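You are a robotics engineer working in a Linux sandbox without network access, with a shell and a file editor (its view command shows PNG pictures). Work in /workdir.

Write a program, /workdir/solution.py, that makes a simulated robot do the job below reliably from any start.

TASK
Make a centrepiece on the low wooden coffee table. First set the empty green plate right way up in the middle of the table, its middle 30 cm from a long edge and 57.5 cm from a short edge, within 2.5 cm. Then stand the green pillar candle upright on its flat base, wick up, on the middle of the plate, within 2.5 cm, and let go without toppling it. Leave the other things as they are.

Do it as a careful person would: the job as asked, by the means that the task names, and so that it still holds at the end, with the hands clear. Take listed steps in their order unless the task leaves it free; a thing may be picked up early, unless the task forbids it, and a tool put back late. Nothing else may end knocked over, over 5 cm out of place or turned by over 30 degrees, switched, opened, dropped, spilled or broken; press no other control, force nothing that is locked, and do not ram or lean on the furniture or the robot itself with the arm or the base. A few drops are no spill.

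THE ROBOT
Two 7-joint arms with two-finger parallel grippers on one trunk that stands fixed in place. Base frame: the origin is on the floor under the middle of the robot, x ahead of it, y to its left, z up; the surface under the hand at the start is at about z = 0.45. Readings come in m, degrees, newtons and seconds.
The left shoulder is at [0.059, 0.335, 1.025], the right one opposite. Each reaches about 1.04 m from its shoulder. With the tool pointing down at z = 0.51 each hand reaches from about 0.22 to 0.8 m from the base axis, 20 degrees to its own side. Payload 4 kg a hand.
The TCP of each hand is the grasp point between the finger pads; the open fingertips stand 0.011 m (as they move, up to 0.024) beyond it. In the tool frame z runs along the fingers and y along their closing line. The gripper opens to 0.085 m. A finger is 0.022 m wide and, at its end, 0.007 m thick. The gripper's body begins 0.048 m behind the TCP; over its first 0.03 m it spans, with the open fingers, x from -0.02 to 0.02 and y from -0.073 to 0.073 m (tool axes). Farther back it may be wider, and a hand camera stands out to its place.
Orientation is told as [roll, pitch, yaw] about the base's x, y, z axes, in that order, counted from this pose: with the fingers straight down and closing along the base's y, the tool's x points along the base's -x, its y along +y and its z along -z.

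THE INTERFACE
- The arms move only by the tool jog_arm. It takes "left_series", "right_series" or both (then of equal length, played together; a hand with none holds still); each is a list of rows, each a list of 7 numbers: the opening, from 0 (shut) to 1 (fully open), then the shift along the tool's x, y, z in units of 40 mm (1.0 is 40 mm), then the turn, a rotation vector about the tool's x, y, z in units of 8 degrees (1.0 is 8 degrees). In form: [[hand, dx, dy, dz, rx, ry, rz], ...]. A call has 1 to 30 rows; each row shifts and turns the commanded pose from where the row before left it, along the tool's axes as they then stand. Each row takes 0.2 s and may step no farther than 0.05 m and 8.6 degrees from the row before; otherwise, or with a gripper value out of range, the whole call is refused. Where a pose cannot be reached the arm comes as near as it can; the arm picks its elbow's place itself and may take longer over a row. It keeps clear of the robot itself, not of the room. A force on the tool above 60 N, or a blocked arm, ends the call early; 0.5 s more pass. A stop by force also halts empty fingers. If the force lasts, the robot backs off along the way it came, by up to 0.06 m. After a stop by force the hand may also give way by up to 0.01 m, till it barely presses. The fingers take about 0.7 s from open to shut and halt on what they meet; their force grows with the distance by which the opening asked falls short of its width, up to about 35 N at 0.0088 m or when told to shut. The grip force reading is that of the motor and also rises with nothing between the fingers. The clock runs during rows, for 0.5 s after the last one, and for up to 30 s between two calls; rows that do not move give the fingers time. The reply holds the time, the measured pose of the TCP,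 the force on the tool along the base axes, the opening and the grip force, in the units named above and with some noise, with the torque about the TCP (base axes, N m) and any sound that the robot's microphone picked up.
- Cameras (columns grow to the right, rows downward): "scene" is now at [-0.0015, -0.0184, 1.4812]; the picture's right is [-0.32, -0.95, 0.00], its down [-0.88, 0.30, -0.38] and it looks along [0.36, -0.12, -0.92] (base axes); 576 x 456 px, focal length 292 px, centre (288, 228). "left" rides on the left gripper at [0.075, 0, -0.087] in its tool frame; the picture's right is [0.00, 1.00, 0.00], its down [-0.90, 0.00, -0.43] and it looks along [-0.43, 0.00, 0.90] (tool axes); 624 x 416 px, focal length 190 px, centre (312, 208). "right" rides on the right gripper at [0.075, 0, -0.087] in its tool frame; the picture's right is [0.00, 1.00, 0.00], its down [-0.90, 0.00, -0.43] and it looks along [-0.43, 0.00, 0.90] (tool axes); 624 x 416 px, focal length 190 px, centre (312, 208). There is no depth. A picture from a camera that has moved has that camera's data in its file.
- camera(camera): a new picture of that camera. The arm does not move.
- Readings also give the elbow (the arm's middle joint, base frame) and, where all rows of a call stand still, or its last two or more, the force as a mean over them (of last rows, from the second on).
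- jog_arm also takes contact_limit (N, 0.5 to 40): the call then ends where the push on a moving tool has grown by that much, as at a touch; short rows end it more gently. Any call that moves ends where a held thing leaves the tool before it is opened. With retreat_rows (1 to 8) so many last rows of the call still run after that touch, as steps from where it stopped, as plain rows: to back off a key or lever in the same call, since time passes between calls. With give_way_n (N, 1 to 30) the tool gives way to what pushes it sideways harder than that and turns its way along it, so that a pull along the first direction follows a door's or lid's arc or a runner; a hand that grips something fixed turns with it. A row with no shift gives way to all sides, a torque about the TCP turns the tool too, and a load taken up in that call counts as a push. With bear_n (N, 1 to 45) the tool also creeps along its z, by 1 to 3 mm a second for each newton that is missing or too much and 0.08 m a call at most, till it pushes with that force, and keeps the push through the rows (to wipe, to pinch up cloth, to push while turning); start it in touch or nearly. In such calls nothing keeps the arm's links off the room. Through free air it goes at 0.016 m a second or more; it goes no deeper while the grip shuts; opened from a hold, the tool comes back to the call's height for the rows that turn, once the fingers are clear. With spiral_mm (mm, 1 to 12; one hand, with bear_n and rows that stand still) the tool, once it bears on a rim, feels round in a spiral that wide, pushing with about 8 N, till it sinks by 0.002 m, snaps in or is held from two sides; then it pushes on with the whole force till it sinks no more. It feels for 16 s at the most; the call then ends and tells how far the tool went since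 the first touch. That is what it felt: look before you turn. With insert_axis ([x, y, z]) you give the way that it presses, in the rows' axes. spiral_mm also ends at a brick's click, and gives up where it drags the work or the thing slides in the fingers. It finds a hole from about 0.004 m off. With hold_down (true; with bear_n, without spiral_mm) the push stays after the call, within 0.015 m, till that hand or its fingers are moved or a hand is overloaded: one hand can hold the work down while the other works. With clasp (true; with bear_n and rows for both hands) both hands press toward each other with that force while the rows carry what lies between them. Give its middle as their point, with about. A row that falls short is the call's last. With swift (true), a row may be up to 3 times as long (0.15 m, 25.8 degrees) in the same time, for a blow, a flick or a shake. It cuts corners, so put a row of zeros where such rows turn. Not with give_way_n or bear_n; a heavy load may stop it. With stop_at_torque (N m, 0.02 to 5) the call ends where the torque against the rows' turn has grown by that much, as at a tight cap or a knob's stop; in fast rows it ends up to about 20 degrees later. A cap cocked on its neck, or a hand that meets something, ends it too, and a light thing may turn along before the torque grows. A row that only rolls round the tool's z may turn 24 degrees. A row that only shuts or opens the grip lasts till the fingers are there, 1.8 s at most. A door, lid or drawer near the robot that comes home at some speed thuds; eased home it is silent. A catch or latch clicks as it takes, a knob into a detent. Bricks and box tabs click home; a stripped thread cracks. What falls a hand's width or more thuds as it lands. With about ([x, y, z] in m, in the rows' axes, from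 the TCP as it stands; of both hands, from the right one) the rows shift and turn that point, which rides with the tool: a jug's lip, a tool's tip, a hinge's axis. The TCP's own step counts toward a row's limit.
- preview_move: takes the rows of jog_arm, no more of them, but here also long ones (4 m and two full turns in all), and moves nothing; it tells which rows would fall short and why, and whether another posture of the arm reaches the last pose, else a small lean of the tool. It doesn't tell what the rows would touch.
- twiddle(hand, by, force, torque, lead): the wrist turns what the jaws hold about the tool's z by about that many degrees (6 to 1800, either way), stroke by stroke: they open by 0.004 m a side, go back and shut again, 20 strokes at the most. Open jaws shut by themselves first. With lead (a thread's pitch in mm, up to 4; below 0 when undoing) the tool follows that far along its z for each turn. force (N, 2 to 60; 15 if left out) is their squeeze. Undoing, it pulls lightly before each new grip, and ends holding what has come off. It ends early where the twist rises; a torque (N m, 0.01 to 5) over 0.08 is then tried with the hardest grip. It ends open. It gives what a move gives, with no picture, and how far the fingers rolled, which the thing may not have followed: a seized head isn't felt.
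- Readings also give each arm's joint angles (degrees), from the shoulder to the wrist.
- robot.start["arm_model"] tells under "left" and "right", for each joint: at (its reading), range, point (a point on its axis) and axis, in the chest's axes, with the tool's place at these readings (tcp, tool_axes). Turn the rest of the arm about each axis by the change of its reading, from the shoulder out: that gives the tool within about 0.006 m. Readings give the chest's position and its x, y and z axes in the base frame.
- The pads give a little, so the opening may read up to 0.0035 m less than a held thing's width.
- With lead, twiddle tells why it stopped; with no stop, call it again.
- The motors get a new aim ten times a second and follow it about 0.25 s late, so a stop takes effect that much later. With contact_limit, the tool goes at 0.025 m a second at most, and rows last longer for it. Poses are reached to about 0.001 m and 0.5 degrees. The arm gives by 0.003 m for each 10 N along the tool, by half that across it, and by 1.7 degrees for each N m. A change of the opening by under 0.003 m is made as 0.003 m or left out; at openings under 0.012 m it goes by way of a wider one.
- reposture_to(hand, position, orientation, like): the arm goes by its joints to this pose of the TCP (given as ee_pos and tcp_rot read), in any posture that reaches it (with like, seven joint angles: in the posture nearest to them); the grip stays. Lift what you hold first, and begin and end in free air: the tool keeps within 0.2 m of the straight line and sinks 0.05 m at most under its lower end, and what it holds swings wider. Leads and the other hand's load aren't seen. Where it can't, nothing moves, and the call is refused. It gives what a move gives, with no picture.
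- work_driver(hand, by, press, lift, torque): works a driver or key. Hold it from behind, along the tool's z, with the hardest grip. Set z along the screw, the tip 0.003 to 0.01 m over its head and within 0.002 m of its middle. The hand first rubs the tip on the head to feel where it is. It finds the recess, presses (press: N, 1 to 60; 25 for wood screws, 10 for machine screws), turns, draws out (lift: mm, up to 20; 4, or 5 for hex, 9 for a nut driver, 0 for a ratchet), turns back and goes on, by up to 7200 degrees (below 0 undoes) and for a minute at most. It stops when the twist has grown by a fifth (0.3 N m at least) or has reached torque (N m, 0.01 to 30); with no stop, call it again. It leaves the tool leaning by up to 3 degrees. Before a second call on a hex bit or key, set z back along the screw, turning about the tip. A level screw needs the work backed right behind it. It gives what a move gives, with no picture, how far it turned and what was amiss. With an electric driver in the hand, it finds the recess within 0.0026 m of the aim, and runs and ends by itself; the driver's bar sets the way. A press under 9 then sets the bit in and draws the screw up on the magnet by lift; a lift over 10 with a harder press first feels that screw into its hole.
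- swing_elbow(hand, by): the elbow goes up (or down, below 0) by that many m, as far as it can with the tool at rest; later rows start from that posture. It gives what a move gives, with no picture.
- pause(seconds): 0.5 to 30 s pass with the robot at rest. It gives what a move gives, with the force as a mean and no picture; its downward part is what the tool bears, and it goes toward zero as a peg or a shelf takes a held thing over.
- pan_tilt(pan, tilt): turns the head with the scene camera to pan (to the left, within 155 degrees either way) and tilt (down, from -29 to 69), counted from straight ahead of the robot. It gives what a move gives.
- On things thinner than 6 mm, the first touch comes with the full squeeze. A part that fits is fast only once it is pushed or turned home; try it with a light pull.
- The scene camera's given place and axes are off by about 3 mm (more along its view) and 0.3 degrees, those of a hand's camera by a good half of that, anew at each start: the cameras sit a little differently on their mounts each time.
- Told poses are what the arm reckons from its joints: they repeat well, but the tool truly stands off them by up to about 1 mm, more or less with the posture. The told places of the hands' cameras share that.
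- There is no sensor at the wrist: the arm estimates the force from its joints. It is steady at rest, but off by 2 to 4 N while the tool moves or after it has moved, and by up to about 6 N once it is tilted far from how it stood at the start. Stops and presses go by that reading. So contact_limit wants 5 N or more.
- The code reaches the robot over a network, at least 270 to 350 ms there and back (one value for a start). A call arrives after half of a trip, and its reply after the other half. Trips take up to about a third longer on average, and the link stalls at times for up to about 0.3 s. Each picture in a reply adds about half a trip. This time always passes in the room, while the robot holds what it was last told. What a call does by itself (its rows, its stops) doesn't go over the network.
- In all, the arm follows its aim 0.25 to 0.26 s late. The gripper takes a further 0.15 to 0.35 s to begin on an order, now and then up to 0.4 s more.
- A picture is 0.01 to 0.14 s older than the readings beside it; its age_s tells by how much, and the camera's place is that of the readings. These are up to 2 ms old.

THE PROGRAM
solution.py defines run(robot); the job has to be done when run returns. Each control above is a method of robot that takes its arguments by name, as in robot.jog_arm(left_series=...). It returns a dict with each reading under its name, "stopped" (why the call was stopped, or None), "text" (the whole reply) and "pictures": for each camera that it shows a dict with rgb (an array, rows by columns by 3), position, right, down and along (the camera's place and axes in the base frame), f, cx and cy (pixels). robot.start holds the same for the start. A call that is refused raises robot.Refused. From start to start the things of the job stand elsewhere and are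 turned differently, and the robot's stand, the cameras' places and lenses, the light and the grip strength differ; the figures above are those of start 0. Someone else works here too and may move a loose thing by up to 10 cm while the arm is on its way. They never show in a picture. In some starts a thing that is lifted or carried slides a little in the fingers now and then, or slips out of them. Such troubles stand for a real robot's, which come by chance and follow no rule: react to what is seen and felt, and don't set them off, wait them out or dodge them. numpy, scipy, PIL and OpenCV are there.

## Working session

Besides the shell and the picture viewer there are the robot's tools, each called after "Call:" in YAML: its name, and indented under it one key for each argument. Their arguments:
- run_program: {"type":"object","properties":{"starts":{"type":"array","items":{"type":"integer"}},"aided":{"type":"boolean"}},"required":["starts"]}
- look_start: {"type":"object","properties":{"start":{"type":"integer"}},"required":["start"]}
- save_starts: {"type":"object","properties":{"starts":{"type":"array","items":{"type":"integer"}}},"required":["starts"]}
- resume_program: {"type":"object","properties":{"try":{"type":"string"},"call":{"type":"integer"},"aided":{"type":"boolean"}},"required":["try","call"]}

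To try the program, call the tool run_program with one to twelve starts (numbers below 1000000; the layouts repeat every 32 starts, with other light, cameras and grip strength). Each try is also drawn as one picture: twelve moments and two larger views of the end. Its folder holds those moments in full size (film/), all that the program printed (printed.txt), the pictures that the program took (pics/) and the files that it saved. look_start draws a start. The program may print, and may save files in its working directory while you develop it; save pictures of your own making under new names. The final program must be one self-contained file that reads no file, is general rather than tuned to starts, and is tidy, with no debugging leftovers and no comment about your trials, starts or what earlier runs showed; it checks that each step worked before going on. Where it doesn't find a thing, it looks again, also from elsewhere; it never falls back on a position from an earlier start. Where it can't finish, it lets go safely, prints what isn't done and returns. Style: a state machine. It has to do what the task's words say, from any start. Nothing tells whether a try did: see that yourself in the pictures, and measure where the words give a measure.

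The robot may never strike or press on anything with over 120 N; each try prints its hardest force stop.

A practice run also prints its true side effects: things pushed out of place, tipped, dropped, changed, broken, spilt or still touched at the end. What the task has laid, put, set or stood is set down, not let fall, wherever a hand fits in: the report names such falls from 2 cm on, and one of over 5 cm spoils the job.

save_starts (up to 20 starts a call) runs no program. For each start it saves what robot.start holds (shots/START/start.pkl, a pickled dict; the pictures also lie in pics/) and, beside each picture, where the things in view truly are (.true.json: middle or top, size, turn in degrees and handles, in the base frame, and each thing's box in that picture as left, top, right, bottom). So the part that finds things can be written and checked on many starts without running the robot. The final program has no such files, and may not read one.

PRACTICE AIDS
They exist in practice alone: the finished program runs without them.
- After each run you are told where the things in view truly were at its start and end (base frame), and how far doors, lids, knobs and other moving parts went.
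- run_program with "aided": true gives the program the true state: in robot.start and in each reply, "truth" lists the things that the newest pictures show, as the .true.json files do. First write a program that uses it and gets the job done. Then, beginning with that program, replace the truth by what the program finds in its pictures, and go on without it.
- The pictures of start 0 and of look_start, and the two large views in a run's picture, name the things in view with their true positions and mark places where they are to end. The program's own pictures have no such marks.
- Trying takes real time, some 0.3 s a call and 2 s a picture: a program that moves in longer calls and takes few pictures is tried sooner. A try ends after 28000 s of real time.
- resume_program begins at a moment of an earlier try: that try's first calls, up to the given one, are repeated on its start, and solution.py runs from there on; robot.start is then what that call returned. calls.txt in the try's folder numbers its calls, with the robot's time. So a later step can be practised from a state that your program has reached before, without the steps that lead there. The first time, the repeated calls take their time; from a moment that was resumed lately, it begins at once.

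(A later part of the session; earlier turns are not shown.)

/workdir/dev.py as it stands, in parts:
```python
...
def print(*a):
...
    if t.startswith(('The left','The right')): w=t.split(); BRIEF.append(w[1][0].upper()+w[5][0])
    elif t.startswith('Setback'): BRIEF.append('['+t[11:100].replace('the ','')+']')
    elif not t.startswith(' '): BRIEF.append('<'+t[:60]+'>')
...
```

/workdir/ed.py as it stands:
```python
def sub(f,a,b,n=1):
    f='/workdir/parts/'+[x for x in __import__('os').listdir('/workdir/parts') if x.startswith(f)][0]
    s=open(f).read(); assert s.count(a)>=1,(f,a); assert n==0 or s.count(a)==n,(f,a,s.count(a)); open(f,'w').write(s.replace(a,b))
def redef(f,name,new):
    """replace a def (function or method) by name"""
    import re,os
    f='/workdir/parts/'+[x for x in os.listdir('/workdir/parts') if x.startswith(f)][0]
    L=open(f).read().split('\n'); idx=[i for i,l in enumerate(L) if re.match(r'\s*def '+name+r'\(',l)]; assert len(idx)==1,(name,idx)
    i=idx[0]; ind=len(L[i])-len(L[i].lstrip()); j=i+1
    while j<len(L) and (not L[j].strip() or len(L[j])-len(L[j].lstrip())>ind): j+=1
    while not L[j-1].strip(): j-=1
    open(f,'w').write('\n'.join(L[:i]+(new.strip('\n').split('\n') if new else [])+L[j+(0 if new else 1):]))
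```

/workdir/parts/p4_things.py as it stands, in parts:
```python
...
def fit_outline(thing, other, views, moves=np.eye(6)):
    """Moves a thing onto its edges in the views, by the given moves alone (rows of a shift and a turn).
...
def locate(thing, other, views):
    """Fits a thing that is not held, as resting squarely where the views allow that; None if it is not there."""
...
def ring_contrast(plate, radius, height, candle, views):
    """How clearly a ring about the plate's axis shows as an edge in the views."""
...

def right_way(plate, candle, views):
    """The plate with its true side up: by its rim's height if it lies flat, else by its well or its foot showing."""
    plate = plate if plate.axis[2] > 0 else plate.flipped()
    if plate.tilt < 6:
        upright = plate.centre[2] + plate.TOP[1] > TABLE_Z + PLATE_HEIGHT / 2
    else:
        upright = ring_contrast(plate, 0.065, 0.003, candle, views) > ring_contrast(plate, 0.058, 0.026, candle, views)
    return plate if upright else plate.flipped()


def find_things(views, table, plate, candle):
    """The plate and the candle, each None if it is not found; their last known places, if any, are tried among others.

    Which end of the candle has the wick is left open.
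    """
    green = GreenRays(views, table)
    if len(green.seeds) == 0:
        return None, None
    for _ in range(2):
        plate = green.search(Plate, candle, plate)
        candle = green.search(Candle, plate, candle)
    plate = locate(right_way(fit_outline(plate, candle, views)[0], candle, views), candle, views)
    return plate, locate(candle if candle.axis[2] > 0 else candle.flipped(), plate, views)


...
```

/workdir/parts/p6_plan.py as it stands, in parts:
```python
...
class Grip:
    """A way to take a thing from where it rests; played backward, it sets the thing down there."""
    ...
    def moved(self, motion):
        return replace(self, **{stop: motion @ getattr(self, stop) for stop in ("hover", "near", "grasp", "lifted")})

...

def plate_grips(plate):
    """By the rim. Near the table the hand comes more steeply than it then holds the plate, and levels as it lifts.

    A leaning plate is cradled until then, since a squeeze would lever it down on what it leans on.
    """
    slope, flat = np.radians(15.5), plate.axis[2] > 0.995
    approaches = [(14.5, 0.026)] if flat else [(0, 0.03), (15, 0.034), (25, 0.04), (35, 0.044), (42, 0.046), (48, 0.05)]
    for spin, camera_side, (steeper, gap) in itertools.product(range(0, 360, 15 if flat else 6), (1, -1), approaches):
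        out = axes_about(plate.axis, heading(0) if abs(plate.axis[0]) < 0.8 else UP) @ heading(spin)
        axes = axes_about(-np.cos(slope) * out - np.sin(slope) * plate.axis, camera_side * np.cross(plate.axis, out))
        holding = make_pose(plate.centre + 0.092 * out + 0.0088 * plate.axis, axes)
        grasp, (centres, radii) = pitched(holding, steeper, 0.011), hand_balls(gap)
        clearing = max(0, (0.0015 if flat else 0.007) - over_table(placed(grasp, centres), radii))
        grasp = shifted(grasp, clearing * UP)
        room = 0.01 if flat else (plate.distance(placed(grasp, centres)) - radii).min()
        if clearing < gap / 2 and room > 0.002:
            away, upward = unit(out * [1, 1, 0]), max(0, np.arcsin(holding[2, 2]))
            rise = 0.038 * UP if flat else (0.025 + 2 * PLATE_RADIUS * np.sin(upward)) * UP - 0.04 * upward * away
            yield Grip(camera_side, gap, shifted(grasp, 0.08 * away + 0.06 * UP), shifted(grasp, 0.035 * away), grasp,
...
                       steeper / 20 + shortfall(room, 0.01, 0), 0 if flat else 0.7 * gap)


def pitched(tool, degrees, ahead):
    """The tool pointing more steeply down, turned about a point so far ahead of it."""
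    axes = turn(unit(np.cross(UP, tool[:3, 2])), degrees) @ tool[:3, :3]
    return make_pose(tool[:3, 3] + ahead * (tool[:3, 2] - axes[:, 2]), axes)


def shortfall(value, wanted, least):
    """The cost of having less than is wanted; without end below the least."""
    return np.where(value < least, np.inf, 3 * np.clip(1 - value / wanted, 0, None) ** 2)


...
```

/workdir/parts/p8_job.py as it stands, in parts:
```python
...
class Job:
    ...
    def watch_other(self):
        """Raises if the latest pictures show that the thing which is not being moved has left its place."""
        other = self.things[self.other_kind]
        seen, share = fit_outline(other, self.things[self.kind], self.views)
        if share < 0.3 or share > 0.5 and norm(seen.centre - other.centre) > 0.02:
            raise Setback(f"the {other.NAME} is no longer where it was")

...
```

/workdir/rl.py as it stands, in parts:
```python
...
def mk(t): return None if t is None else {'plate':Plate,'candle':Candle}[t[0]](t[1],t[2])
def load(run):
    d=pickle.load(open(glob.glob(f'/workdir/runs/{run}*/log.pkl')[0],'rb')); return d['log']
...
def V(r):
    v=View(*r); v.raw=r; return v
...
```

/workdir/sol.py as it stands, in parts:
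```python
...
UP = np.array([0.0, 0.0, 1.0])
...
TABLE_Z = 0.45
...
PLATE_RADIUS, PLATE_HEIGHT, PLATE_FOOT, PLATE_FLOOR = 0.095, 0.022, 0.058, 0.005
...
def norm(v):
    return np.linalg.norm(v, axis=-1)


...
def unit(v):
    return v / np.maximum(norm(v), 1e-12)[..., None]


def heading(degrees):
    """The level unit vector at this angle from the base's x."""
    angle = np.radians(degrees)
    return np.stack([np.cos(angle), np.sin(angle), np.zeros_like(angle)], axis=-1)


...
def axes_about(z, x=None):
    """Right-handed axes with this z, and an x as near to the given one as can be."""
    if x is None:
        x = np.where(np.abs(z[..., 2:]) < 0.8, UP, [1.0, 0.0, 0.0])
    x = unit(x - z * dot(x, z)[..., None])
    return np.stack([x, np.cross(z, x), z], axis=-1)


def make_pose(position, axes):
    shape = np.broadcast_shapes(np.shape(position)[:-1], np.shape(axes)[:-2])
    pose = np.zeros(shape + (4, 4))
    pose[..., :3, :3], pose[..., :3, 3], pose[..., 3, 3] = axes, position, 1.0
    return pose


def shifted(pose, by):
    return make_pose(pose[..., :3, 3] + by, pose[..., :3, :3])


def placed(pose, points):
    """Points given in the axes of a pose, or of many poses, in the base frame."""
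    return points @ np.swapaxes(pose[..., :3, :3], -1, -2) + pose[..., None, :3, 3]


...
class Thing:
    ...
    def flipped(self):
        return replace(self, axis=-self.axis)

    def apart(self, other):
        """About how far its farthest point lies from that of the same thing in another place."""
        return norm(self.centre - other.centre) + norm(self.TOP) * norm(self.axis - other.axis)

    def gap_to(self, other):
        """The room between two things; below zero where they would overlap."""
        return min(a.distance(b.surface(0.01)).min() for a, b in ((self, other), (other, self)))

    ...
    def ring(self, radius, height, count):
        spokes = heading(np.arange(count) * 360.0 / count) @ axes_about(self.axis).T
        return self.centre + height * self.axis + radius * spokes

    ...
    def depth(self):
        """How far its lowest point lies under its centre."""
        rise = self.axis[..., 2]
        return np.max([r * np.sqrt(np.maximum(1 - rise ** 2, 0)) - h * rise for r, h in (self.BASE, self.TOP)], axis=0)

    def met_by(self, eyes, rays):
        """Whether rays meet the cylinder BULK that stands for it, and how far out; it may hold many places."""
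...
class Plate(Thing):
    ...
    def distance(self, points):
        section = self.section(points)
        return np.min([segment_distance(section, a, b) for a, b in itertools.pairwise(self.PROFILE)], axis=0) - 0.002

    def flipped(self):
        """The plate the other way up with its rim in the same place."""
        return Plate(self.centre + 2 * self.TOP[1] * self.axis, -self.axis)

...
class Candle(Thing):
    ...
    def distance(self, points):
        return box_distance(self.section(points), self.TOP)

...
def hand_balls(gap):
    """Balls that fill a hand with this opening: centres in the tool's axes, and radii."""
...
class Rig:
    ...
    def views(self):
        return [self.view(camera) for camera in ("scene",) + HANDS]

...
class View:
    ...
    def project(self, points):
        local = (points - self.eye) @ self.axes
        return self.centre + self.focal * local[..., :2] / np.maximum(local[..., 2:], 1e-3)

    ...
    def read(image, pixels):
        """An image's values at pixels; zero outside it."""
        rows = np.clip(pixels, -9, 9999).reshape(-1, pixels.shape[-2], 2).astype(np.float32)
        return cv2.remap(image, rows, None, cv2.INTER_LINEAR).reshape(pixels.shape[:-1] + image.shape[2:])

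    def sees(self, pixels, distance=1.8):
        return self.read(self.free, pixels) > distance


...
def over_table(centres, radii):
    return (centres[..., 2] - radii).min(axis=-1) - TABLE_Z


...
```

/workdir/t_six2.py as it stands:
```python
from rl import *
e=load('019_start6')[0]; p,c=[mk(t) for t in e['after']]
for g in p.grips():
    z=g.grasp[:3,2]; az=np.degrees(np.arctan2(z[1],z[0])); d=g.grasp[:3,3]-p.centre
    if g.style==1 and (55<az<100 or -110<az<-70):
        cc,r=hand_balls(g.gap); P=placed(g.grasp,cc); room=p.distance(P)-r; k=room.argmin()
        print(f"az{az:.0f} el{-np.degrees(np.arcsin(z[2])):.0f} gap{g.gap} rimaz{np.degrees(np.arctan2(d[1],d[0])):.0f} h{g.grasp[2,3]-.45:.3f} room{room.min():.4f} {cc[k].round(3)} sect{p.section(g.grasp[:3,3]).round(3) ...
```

```bash
cd /workdir
cut -c1-150 runs/026_start6/dev.txt | head -30; echo ======; cut -c1-150 runs/026_start38/dev.txt | head -42
```

```text
  survey 35s p err [-1, 1, 3] t159/158 c err [-1, 2, 1] t90/90
The right hand moves the plate to [ 0.51  -0.123  0.461].
    -1 pick az79/el17 put az90/el30 cost 4.1/8.4 fall 0.103
Setback in REACH: the candle is no longer where it was.
  survey 101s p err [-1, 1, 3] t159/158 c err [-1, 2, 1] t90/90
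The right hand moves the plate to [ 0.51  -0.123  0.461].
    1 pick az73/el22 put az75/el30 cost 3.9/8.5 fall 0.100
    [jog_arm stopped: stopped in row 7 (right hand): the held thing left the tool; the commanded pose is now the]
Setback in GRASP: the fingers did not shut on the plate.
  survey 182s p err [-1, 1, 2] t161/159 c err [-1, 2, 1] t90/90
The right hand moves the plate to [ 0.51  -0.123  0.461].
    1 pick az61/el20 put az90/el30 cost 3.2/8.1 fall 0.046
  held p err [-6, 10, 16] t153/143 moved [29, 0, 13] 0deg sect [109, 12] gap 0.0056 F4
  held p err [-1, 19, 11] t117/104 moved [-20, 0, 6] 0deg sect [111, 14] gap 0.0049 F28
  held p err [-3, 6, 2] t88/84 moved [-1, 0, 0] 0deg sect [111, 14] gap 0.0043 F28
  held p err [1, 4, -2] t67/67 moved [-1, 0, 5] 0deg sect [116, 15] gap 0.004 F28
  held p err [-7, 8, 24] t0/16 moved [-4, 0, -1] 0deg sect [115, 15] gap 0.0043 F28
  survey 290s p err [-1, 1, 0] t0/0 c err [-2, 2, 1] t90/90
The right hand moves the candle to [ 0.517 -0.124  0.515].
    40 pick az52/el50 put az75/el40 cost 0.7/2.3 fall 0.035
  wick 1.02
  held c err [3, 4, -2] t90/90 moved [12, 0, 21] 0deg sect [30, 29] gap 0.0635 F30
Setback in GRASP: the candle does not sit well in the fingers.
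  held c err [3, 4, -2] t90/90 moved [0, 0, 0] 0deg sect [30, 29] gap 0.0635 F30
  survey 368s p err [-1, 1, 0] t0/0 c err [-2, 1, 0] t90/90
The right hand moves the candle to [ 0.517 -0.124  0.515].
    40 pick az53/el50 put az90/el40 cost 0.5/2.7 fall 0.044
  wick 0.93
  held c err [3, 4, -2] t90/90 moved [1, 0, 4] 0deg sect [10, 27] gap 0.0635 F31
  held c err [0, 5, 3] t63/56 moved [-1, 0, 1] 0deg sect [10, 29] gap 0.0635 F30
======
  survey 35s p err [0, 1, 0] t159/158 c err [-2, 3, 1] t90/90
The right hand moves the plate to [ 0.511 -0.122  0.461].
    -1 pick az79/el24 put az75/el30 cost 4.1/8.7 fall 0.104
  held p err [-8, 10, 20] t152/140 moved [-28, 0, 19] 0deg sect [114, 14] gap 0.0048 F36
Setback in GRASP: the plate does not sit well in the fingers.
  held p err [-8, 10, 20] t152/140 moved [0, 0, 0] 0deg sect [114, 14] gap 0.0048 F36
    [ time_s: 88.0 left_ee_pos: [0.4915, 0.4413, 0.8702] left_tcp_rot: [22.0, 36.5, 148.2] left_contact_force: [2.2, 0.6, 1.9] ]
  survey 119s p err [5, -3, -16] t20/159 c err [0, 2, -1] t89/90
The right hand moves the plate to [ 0.511 -0.122  0.461].
    -1 pick az73/el20 put az75/el30 cost 0.6/3.0 fall 0.038
Setback in REACH: the plate is no longer where it was.
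  survey 179s p err [5, -3, -16] t19/159 c err [0, 2, -1] t89/90
The right hand moves the plate to [ 0.511 -0.122  0.461].
    -1 pick az73/el21 put az75/el30 cost 0.6/3.0 fall 0.038
Setback in REACH: the plate is no longer where it was.
  survey 239s p err [0, 0, 0] t160/159 c err [-1, 2, 1] t90/90
The right hand moves the plate to [ 0.511 -0.122  0.461].
    1 pick az67/el20 put az90/el30 cost 3.3/8.0 fall 0.044
  held p err [1, 3, 2] t153/148 moved [25, 0, 15] 0deg sect [109, 13] gap 0.0044 F36
  held p err [1, 5, 0] t106/103 moved [-2, 0, 1] 0deg sect [109, 13] gap 0.0048 F36
  held p err [0, 5, 6] t73/73 moved [3, 0, -6] 6deg sect [104, 12] gap 0.0044 F35
  held p err [-1, 5, 1] t53/55 moved [3, 0, 9] 0deg sect [113, 14] gap 0.0044 F35
    [jog_arm stopped: stopped in row 11 (right hand): the held thing left the tool; the commanded pose is now th]
Setback in CARRY: the plate has slipped out of the fingers.
  survey 333s p err [-1, 1, 0] t0/0 c err [-2, 2, 1] t90/90
The right hand moves the plate to [ 0.511 -0.122  0.461].
    -1 pick az75/el30 put az75/el30 cost 1.4/3.8 fall 0.038
  held p err [-1, 5, 0] t1/2 moved [1, 0, 15] 0deg sect [107, 13] gap 0.004 F34
  held p err [-1, 5, 0] t0/1 moved [1, 0, 0] 0deg sect [107, 13] gap 0.004 F35
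  held p err [-1, 4, 0] t0/1 moved [-1, 0, -1] 0deg sect [106, 13] gap 0.004 F34
  held p err [-1, 5, 1] t0/1 moved [0, 0, 0] 0deg sect [107, 13] gap 0.004 F35
  held p err [-1, 4, 0] t0/1 moved [0, 0, 0] 0deg sect [107, 13] gap 0.004 F35
  survey 416s p err [0, 0, 0] t0/0 c err [-2, 2, 1] t90/90
The right hand moves the candle to [ 0.512 -0.126  0.515].
    40 pick az74/el46 put az-75/el40 cost 0.8/2.4 fall 0.044
  wick 0.56
  held c err [1, 1, -1] t90/90 moved [15, 0, 20] 0deg sect [31, 26] gap 0.0605 F37
Setback in GRASP: the candle does not sit well in the fingers.
  held c err [1, 1, -1] t90/90 moved [0, 0, 0] 0deg sect [31, 26] gap 0.0605 F37
  survey 488s p err [0, 1, 0] t0/0 c err [-1, 2, 1] t90/90
The right hand moves the candle to [ 0.512 -0.125  0.515].
    40 pick az53/el50 put az105/el40 cost 0.7/2.5 fall 0.044
```

```bash
cd /workdir && python3 rl.py 026_start38 | cut -c1-700; python3 rl.py 026_start6 | cut -c1-300; python3 rl.py 026_start38 3:h 4:h 4:0 4:1 3:0 3:1; python3 - <<'E'
from rl import *
for r in ('026_start38','026_start6'):
  for i,e in enumerate(load(r)[:22]):
    if e['kind']=='plate' or e['name']=='survey':
        t=e['truth']['side plate']; s=f"{i}{e['name'][0]} {t['centre']} t{t['tilt']}"
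        if e['name'][0]=='m': s+=f" tool {(placed(np.linalg.inv(e['tool']),np.array(t['centre']))[0]*1000).round()}"
        if e['name'][0]!='a': print(s)
E
```

```text
[(0, 'surve', None), (1, 'aim', 'plate'), (2, 'aim', 'plate'), (3, 'aim', 'plate'), (4, 'measu', 'plate'), (5, 'measu', 'plate'), (6, 'surve', 'plate'), (7, 'aim', 'plate'), (8, 'aim', 'plate'), (9, 'aim', 'plate'), (10, 'surve', 'plate'), (11, 'aim', 'plate'), (12, 'aim', 'plate'), (13, 'aim', 'plate'), (14, 'surve', 'plate'), (15, 'aim', 'plate'), (16, 'aim', 'plate'), (17, 'aim', 'plate'), (18, 'measu', 'plate'), (19, 'measu', 'plate'), (20, 'measu', 'plate'), (21, 'measu', 'plate'), (22, 'surve', 'plate'), (23, 'aim', 'plate'), (24, 'aim', 'plate'), (25, 'aim', 'plate'), (26, 'measu', 'plate'), (27, 'measu', 'plate'), (28, 'measu', 'plate'), (29, 'measu', 'plate'), (30, 'measu', 'plate')
[(0, 'surve', None), (1, 'aim', 'plate'), (2, 'aim', 'plate'), (3, 'aim', 'plate'), (4, 'surve', 'plate'), (5, 'aim', 'plate'), (6, 'aim', 'plate'), (7, 'aim', 'plate'), (8, 'surve', 'plate'), (9, 'aim', 'plate'), (10, 'aim', 'plate'), (11, 'aim', 'plate'), (12, 'measu', 'plate'), (13, 'measu', 'pla
0s [0.658, -0.048, 0.495] t158
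4m [0.647, -0.021, 0.518] t140 tool [-27.  38. 102.]
5m [0.647, -0.021, 0.518] t140 tool [-27.  38. 102.]
6s [0.639, -0.012, 0.494] t159
10s [0.639, -0.012, 0.494] t159
14s [0.639, -0.012, 0.494] t159
18m [0.63, 0.018, 0.53] t148 tool [ 26. -18. 103.]
19m [0.588, -0.02, 0.561] t103 tool [ 25. -18. 103.]
20m [0.573, -0.079, 0.551] t73 tool [ 32. -16. 105.]
21m [0.564, -0.1, 0.527] t55 tool [ 32. -14. 108.]
0s [0.658, -0.048, 0.495] t158
4s [0.658, -0.048, 0.495] t158
8s [0.637, -0.001, 0.494] t159
12m [0.63, 0.023, 0.516] t143 tool [ 25. -35.  98.]
13m [0.573, -0.033, 0.553] t104 tool [  8. -38. 105.]
14m [0.537, -0.082, 0.557] t84 tool [  8. -23. 110.]
15m [0.52, -0.106, 0.547] t67 tool [  9. -15. 112.]
16m [0.519, -0.109, 0.475] t16 tool [  9.  10. 113.]
17s [0.518, -0.125, 0.461] t0
```

View /workdir/v/t.png

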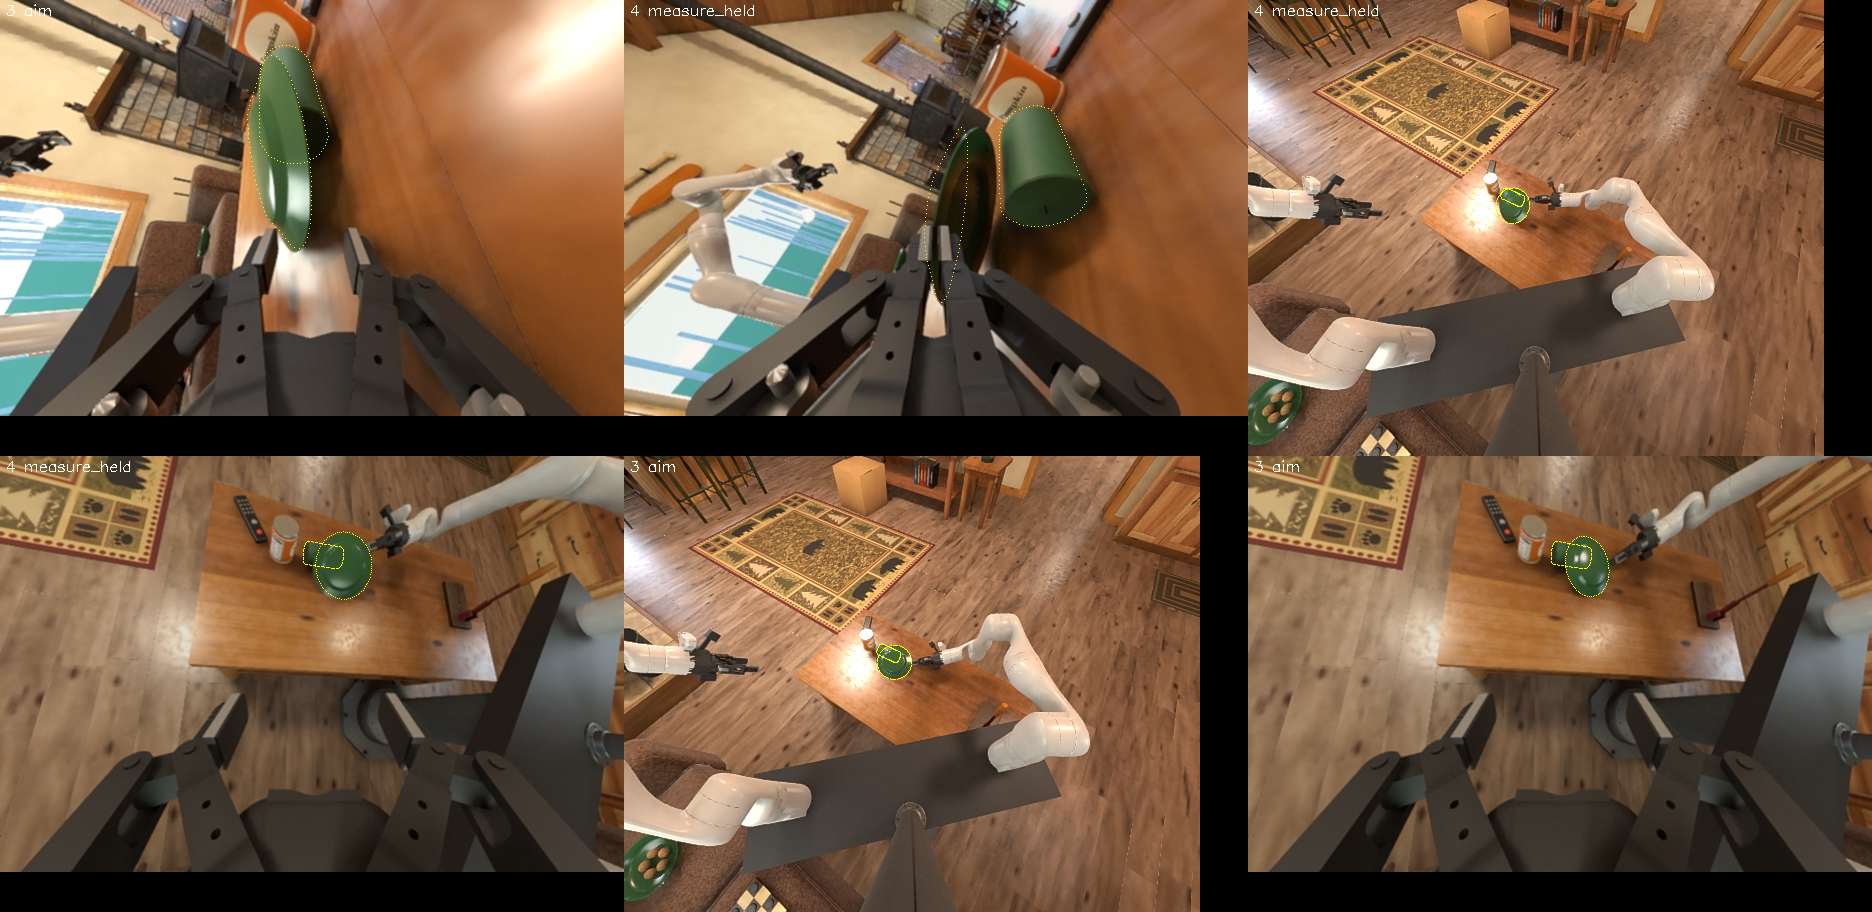

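```bash
cd /workdir && cat > t_way.py <<'E'
from rl import *
for r in ('019_start6','026_start6','026_start38'):
  for i,e in enumerate(load(r)[:16]):
    if e['name']!='survey': continue
    vs=[V(x) for x in e['views'][-14:]]; p,c=[mk(t) for t in e['after']]; t=e['truth']['side plate']
    if p.axis[2]<0: p=p.flipped()
    p0=fit_outline(p,c,vs)[0]
    out=[]
    for q in (p0,p0.flipped()):
        f,s=fit_outline(q,c,vs); out.append(f"share {s:.3f} low {(f.centre[2]-f.depth()-.45)*1000:.0f} gap {f.gap_to(c)*1000:.0f} ring {ring_contrast(f,0.065,0.003,c,vs) if f.axis[2]>0 else ring_contrast(f,0.058,-0.008,c,vs):.2f}")
    print(r[9:],i,len(vs),t['tilt'],'| up',out[0],'| inv',out[1],'| old',round(ring_contrast(p0,0.065,0.003,c,vs),2),round(ring_contrast(p0,0.058,0.026,c,vs),2))
    # rings
    f=fit_outline(p0.flipped(),c,vs)[0]
    if i==0: print('   inv rings',[(rr,h,round(ring_contrast(f,rr,h,c,vs),2)) for rr,h in((.055,-.011),(.057,-.011),(.058,-.009),(.061,-.006),(.066,0),(.068,0),(.066,.002))])
E
python3 t_way.py
```

```text
6 0 14 158 | up share 0.910 low 1 gap -26 ring 1.08 | inv share 0.910 low 5 gap -1 ring 1.29 | old 1.08 1.3
   inv rings [(0.055, -0.011, np.float64(1.04)), (0.057, -0.011, np.float64(1.19)), (0.058, -0.009, np.float64(1.31)), (0.061, -0.006, np.float64(1.23)), (0.066, 0, np.float64(1.08)), (0.068, 0, np.float64(1.22)), (0.066, 0.002, np.float64(1.12))]
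6 0 14 158 | up share 0.910 low 1 gap -25 ring 1.08 | inv share 0.909 low 5 gap -1 ring 1.30 | old 1.08 1.3
   inv rings [(0.055, -0.011, np.float64(1.03)), (0.057, -0.011, np.float64(1.19)), (0.058, -0.009, np.float64(1.3)), (0.061, -0.006, np.float64(1.2)), (0.066, 0, np.float64(1.09)), (0.068, 0, np.float64(1.22)), (0.066, 0.002, np.float64(1.12))]
6 4 11 158 | up share 0.911 low 1 gap -25 ring 0.80 | inv share 0.912 low 5 gap -1 ring 1.04 | old 0.8 1.05
6 8 11 159 | up share 0.859 low 0 gap -7 ring 0.81 | inv share 0.857 low 5 gap -1 ring 0.84 | old 0.81 0.83
38 0 14 158 | up share 0.891 low -1 gap -28 ring 0.99 | inv share 0.895 low 2 gap -2 ring 1.05 | old 0.99 1.05
   inv rings [(0.055, -0.011, np.float64(0.9)), (0.057, -0.011, np.float64(0.99)), (0.058, -0.009, np.float64(1.05)), (0.061, -0.006, np.float64(1.1)), (0.066, 0, np.float64(0.93)), (0.068, 0, np.float64(0.99)), (0.066, 0.002, np.float64(0.98))]
38 6 11 159 | up share 0.835 low -2 gap -16 ring 0.74 | inv share 0.831 low 3 gap -1 ring 0.75 | old 0.74 0.74
38 10 11 159 | up share 0.837 low -2 gap -16 ring 0.69 | inv share 0.830 low 3 gap -1 ring 0.69 | old 0.69 0.68
38 14 11 159 | up share 0.830 low -2 gap -17 ring 0.71 | inv share 0.832 low 2 gap -2 ring 0.75 | old 0.71 0.74
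```

```bash
cd /workdir && python3 - <<'E'
from ed import *
redef('p4','ring_contrast','''
def ring_contrast(plate, candle, views):
    """How clearly the edge of the plate's well, or of its foot if it is upside down, shows in the views."""
    radius, height = (0.065, 0.003) if plate.axis[2] > 0 else (0.059, -0.008)
    circles = np.array([plate.ring(radius + out, height, 48) for out in np.linspace(-0.002, 0.002, 3)])
    total = 0.0
    for view in views:
        pixels = view.project(circles)
        seen = view.sees(pixels).all(axis=0) & ~candle.met_by(view.eye[None], unit(circles[1] - view.eye))[0][0]
        steps = np.abs(np.diff(np.log(view.read(view.rgb, pixels)[..., 1] + 10), axis=0))
        total += np.minimum(steps, 0.1)[:, seen].sum() / max(seen.sum(), 30)
    return total
''')
redef('p4','right_way','''
def right_way(plate, candle, views):
    """The plate with that side up which the views show, and with which it rests on the table and clears the candle."""
    def likeness(each):
        misfit = abs(each.centre[2] - each.depth() - TABLE_Z) + max(0, -each.gap_to(candle))
        return ring_contrast(each, candle, views) - 30 * misfit

    return max((plate, plate.flipped()), key=likeness)
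''')
sub('p4','''    plate = locate(right_way(fit_outline(plate, candle, views)[0], candle, views), candle, views)
    return''','''    plate, candle = fit_outline(plate, candle, views)[0], fit_outline(candle, plate, views)[0]
    plate = locate(right_way(plate, candle, views), candle, views)
    return''')
E
cat > t_way.py <<'E'
from rl import *
import collections
res=collections.defaultdict(list)
for f in sorted(glob.glob('/workdir/runs/0[12]*/log.pkl')):
  L=pickle.load(open(f,'rb'))['log']
  for i,e in enumerate(L[:33]):
    if e['name']!='survey' or any(t is None for t in e['after']): continue
    vs=[V(x) for x in e['views'][-11:]]; p,c=[mk(t) for t in e['after']]; t=e['truth']['side plate']
    if p.axis[2]<0: p=p.flipped()
    p0=fit_outline(p,c,vs)[0]; c=fit_outline(c,p,vs)[0]
    lk=[ring_contrast(q,c,vs)-30*(abs(q.centre[2]-q.depth()-.45)+max(0,-q.gap_to(c))) for q in (p0,p0.flipped())]
    res[t['tilt']>90].append(round(lk[0]-lk[1],2))
for k in res: print(k,sorted(res[k]))
e=load('026_start6')[3]; vs=[V(x) for x in e['views'][-3:]]; p,c=[mk(t) for t in e['after']]
s,sh=fit_outline(c,p,vs); print(sh,s.centre-c.centre)
E
python3 t_way.py | sed 's/np.float64//g; s/[()]//g'
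```

```text
False [0.4, 0.41, 0.59, 0.61, 0.62, 0.63, 0.65, 0.71, 0.72, 0.77, 0.77, 0.79, 0.79, 0.8, 0.8, 0.85, 0.85, 0.89, 0.95, 0.97, 0.98, 0.99, 1.01, 1.01, 1.02, 1.03, 1.03, 1.03, 1.04, 1.04, 1.05, 1.06, 1.07, 1.18, 1.25, 1.46, 1.64, 1.73]
True [-0.84, -0.82, -0.81, -0.79, -0.4, -0.36, -0.33, -0.02]
0.5227355306210051 [-0.00595264 -0.0198119   0.00819928]
```

```bash
cd /workdir && python3 - <<'E'
from ed import *
sub('p4','''        misfit = abs(each.centre[2] - each.depth() - TABLE_Z) + max(0, -each.gap_to(candle))
        return ring_contrast(each, candle, views) - 30 * misfit
''','''        off_table, overlap = abs(each.centre[2] - each.depth() - TABLE_Z), -each.gap_to(candle)
        return ring_contrast(each, candle, views) - 30 * (max(off_table, 0.004) + max(overlap, 0.002))
''')
sub('p8','fit_outline(other, self.things[self.kind], self.views)','fit_outline(other, self.things[self.kind], self.views, np.eye(6)[:2])')
sub('p8','norm(seen.centre - other.centre) > 0.02:','seen.apart(other) > 0.025:')
redef('p6','plate_grips','''
def plate_grips(plate):
    """By the rim. Near the table the hand comes more steeply than it then holds the plate, and levels as it lifts.

    A leaning plate is cradled until then, since a squeeze would lever it down on what it leans on;
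    it creeps outward meanwhile, so the fingers go deeper.
    """
    slope, flat = np.radians(15.5), plate.axis[2] > 0.995
    approaches = [(14.5, 0.026)] if flat else [(0, 0.034), (15, 0.04), (25, 0.046), (35, 0.052), (42, 0.056), (48, 0.06)]
    over, deeper = (0.0015, 0) if flat else (0.007, 0.012)
    for spin, camera_side, (steeper, gap) in itertools.product(range(0, 360, 15 if flat else 6), (1, -1), approaches):
        out = axes_about(plate.axis, heading(0) if abs(plate.axis[0]) < 0.8 else UP) @ heading(spin)
        axes = axes_about(-np.cos(slope) * out - np.sin(slope) * plate.axis, camera_side * np.cross(plate.axis, out))
        holding, away = make_pose(plate.centre + 0.092 * out + 0.0088 * plate.axis, axes), unit(out * [1, 1, 0])
        grasp, (centres, radii) = pitched(holding, steeper, 0.011), hand_balls(gap)
        clearing = max(0, over - over_table(placed(grasp, centres), radii))
        grasp = shifted(grasp, clearing * UP - deeper * away)
        room = 0.01 if flat else (plate.distance(placed(grasp, centres)) - radii).min()
        if clearing < gap / 2 and room > 0.002:
            upward = max(0, np.arcsin(holding[2, 2]))
            rise = max(0.038, 0.012 + 2 * PLATE_RADIUS * np.sin(upward)) * UP - (deeper + 0.04 * upward) * away
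            yield Grip(camera_side, gap, shifted(grasp, 0.08 * away + 0.06 * UP), shifted(grasp, (0.035 + deeper) * away),
                       grasp, shifted(pitched(holding, np.degrees(upward), 0), rise), plate.moved(np.linalg.inv(holding)),
                       strain=steeper / 20 + shortfall(room, 0.01, 0), cradle=0 if flat else 0.7 * gap)
''')
E
python3 t_six2.py | grep -E "^az(6|7|8|-8|-9)"
```

```text
az84 el19 gap0.052 rimaz-99 h0.051 room0.0081 [-0.006 -0.032 -0.01 ] sect[ 0.08  -0.003] strain1.9 lift h0.101
az84 el26 gap0.056 rimaz-99 h0.049 room0.0105 [-0.006 -0.034 -0.011] sect[ 0.079 -0.001] strain2.1 lift h0.101
az84 el32 gap0.06 rimaz-99 h0.049 room0.0106 [-0.006  0.036  0.013] sect[ 0.079 -0.002] strain2.4 lift h0.101
az79 el17 gap0.052 rimaz-105 h0.052 room0.0041 [-0.006 -0.032 -0.01 ] sect[ 0.079 -0.007] strain2.8 lift h0.104
az79 el24 gap0.056 rimaz-105 h0.049 room0.0080 [-0.006 -0.034 -0.011] sect[ 0.079 -0.004] strain2.2 lift h0.104
az79 el30 gap0.06 rimaz-105 h0.049 room0.0087 [-0.006 -0.036 -0.011] sect[ 0.078 -0.005] strain2.5 lift h0.104
az73 el22 gap0.056 rimaz-110 h0.050 room0.0044 [-0.006 -0.034 -0.011] sect[ 0.078 -0.008] strain3.0 lift h0.107
az73 el28 gap0.06 rimaz-110 h0.050 room0.0065 [-0.006 -0.036 -0.011] sect[ 0.078 -0.008] strain2.8 lift h0.107
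az67 el26 gap0.06 rimaz-116 h0.050 room0.0040 [ 0.006 -0.036  0.001] sect[ 0.077 -0.011] strain3.5 lift h0.111
az-84 el26 gap0.06 rimaz99 h0.050 room0.0044 [-0.006 -0.036  0.001] sect[ 0.077 -0.01 ] strain3.4 lift h0.110
az-90 el22 gap0.056 rimaz93 h0.050 room0.0049 [ 0.006 -0.034 -0.011] sect[ 0.078 -0.008] strain2.9 lift h0.107
az-90 el28 gap0.06 rimaz93 h0.050 room0.0068 [ 0.006 -0.036 -0.011] sect[ 0.078 -0.008] strain2.7 lift h0.107
az-96 el17 gap0.052 rimaz88 h0.052 room0.0046 [ 0.006 -0.032 -0.01 ] sect[ 0.079 -0.007] strain2.6 lift h0.104
az-96 el24 gap0.056 rimaz88 h0.049 room0.0083 [ 0.006 -0.034 -0.011] sect[ 0.079 -0.004] strain2.2 lift h0.104
az-96 el30 gap0.06 rimaz88 h0.049 room0.0090 [ 0.006 -0.036 -0.011] sect[ 0.078 -0.005] strain2.4 lift h0.104
```

```bash
cd /workdir && ./devbuild.sh && wc -l parts/*.py solution.py dev.py && cat build.sh devbuild.sh dev.py
```

```text
   322 parts/p1_base.py
   116 parts/p2_rig.py
   126 parts/p3_view.py
   178 parts/p4_things.py
    79 parts/p5_space.py
   250 parts/p6_plan.py
    61 parts/p7_strategy.py
   324 parts/p8_job.py
  1525 solution.py
    69 dev.py
  3050 total
#!/bin/sh
cd /workdir; cat parts/p*.py > ${1:-solution.py}
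#!/bin/sh
cd /workdir; cat parts/p*.py dev.py > solution.py; python3 -c "import ast;ast.parse(open('solution.py').read())"


# ---- dev only
import pickle
_init=View.__init__
def _keep(s,p,c,r): _init(s,p,c,r); s.raw=(p,c,r)
View.__init__=_keep
TRUTH={}; LOG=[]
_print=print; _f=open('dev.txt','w'); BRIEF=[]
def print(*a):
    t=' '.join(map(str,a)); _f.write(t+'\n'); _f.flush()
    if t.startswith(('The left','The right')): w=t.split(); BRIEF.append(w[1][0].upper()+w[5][0])
    elif t.startswith('Setback'): BRIEF.append('['+t[11:100].replace('the ','')+']')
    elif not t.startswith(' '): BRIEF.append('<'+t[:60]+'>')
class Spy:
    def __init__(s,r): s.r=r; s.start=r.start; s.Refused=r.Refused; s.t=0
    def __getattr__(s,n):
        f=getattr(s.r,n)
        def g(**k):
            r=f(**k)
            for t in r.get('truth',[]): TRUTH[t['name']]=t
            s.t=r.get('time_s',s.t)
            if r.get('stopped'): (None if 'as was asked' in r['stopped'] and k.get('contact_limit')==6 else print(f"    [{n} stopped: {r['stopped'][:90]}]"))
            elif n=='jog_arm' and ('out of reach' in r['text'] or 'body' in r['text']): print('    [',r['text'][:120].replace('\n',' '),']')
            elif n=='preview_move' and 'fall short' in r['text']: print('    [',r['text'][:200].replace('\n',' '),']')
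            return r
        return g
def _err(th):
    if th is None: return 'None'
    t=TRUTH.get('side plate' if th.NAME=='plate' else 'pillar candle')
    if t is None: return f"{th.NAME[0]} {th.centre.round(3)} t{th.tilt:.0f}"
    return f"{th.NAME[0]} err {((th.centre-t['centre'])*1000).round().astype(int).tolist()} t{th.tilt:.0f}/{t['tilt']}"
def _wrap(name,after):
    f=getattr(Job,name)
    def g(s,*a,**k):
        pre=dict(things=dict(s.things),held=s.held,tool=s.rig.pose(s.hand) if s.plan else None,hand=s.hand if s.plan else None,kind=s.kind.NAME if s.plan else None)
        try: return f(s,*a,**k)
        finally: after(s,name,pre)
    setattr(Job,name,g)
def _plain(t): return None if t is None else (t.NAME,t.centre,t.axis)
LAST=[]
_view=Rig.view
def _v(s,*a,**k):
    v=_view(s,*a,**k); LAST.append(v.raw); return v
Rig.view=_v
def _log(s,name,pre):
    LOG.append(dict(name=name,views=list(LAST),truth=dict(TRUTH),things=[_plain(t) for t in pre['things'].values()],after=[_plain(t) for t in s.things.values()],held=_plain(pre['held']),tool=pre['tool'],hand=pre['hand'],kind=pre['kind'],table=(s.table.middle,s.table.angle),heights=s.heights,readings={k:v for k,v in s.rig.readings.items() if k not in('pictures','truth')}))
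    LAST.clear()
    if name=='survey': print(f"  {name} {s.rig.robot.t:.0f}s",*[_err(t) for t in s.things.values()])
    elif name=='measure_held' and s.held is not None: print(f"  held",_err(s.things[s.kind]),'moved',((s.held.centre-pre['held'].centre)*1000).round().astype(int).tolist(),f"{np.degrees(norm(s.held.axis-pre['held'].axis)):.0f}deg sect {(s.held.section(np.zeros(3))*1000).round().astype(int).tolist()} gap {s.rig.gap(s.hand)} F{s.rig.readings[s.hand+'_grip_force']:.0f}")
    elif name=='confirm_wick': print('  wick %.2f'%wick_contrast(pre['things'][Candle],s.views))
    elif name=='aim' and VERBOSE: print(f"  aim",_err(s.things[s.kind]))
VERBOSE=False
for _n in ('survey','aim','measure_held','confirm_wick'): _wrap(_n,_log)
def _plan(s,name,pre):
    p=s.plan
    if p is None: return
    def az(P): z=P[:3,2]; return f"az{np.degrees(np.arctan2(z[1],z[0])):.0f}/el{-np.degrees(np.arcsin(z[2])):.0f}"
    low=placed(p.carry,p.hold.grip.held.surface())[...,2].min(axis=1)-TABLE_Z
    print(f"    {p.hold.grip.style} pick {az(p.hold.grip.grasp)} put {az(p.put.grasp)} cost {p.hold.cost:.1f}/{p.cost:.1f} fall {low.max():.3f}")
_wrap('decide',_plan)
FLIP=False
if FLIP:
    _l=Job.likely_way_round
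    Job.likely_way_round=lambda s,c,b: _l(s,c,b).flipped() if b is None else _l(s,c,b)
def run(robot):
    for t in robot.start.get('truth',[]): TRUTH[t['name']]=t
    try: Job(Spy(robot)).run()
    finally: _print(*BRIEF); pickle.dump(dict(log=LOG,model=robot.start['arm_model']),open('log.pkl','wb'))
```

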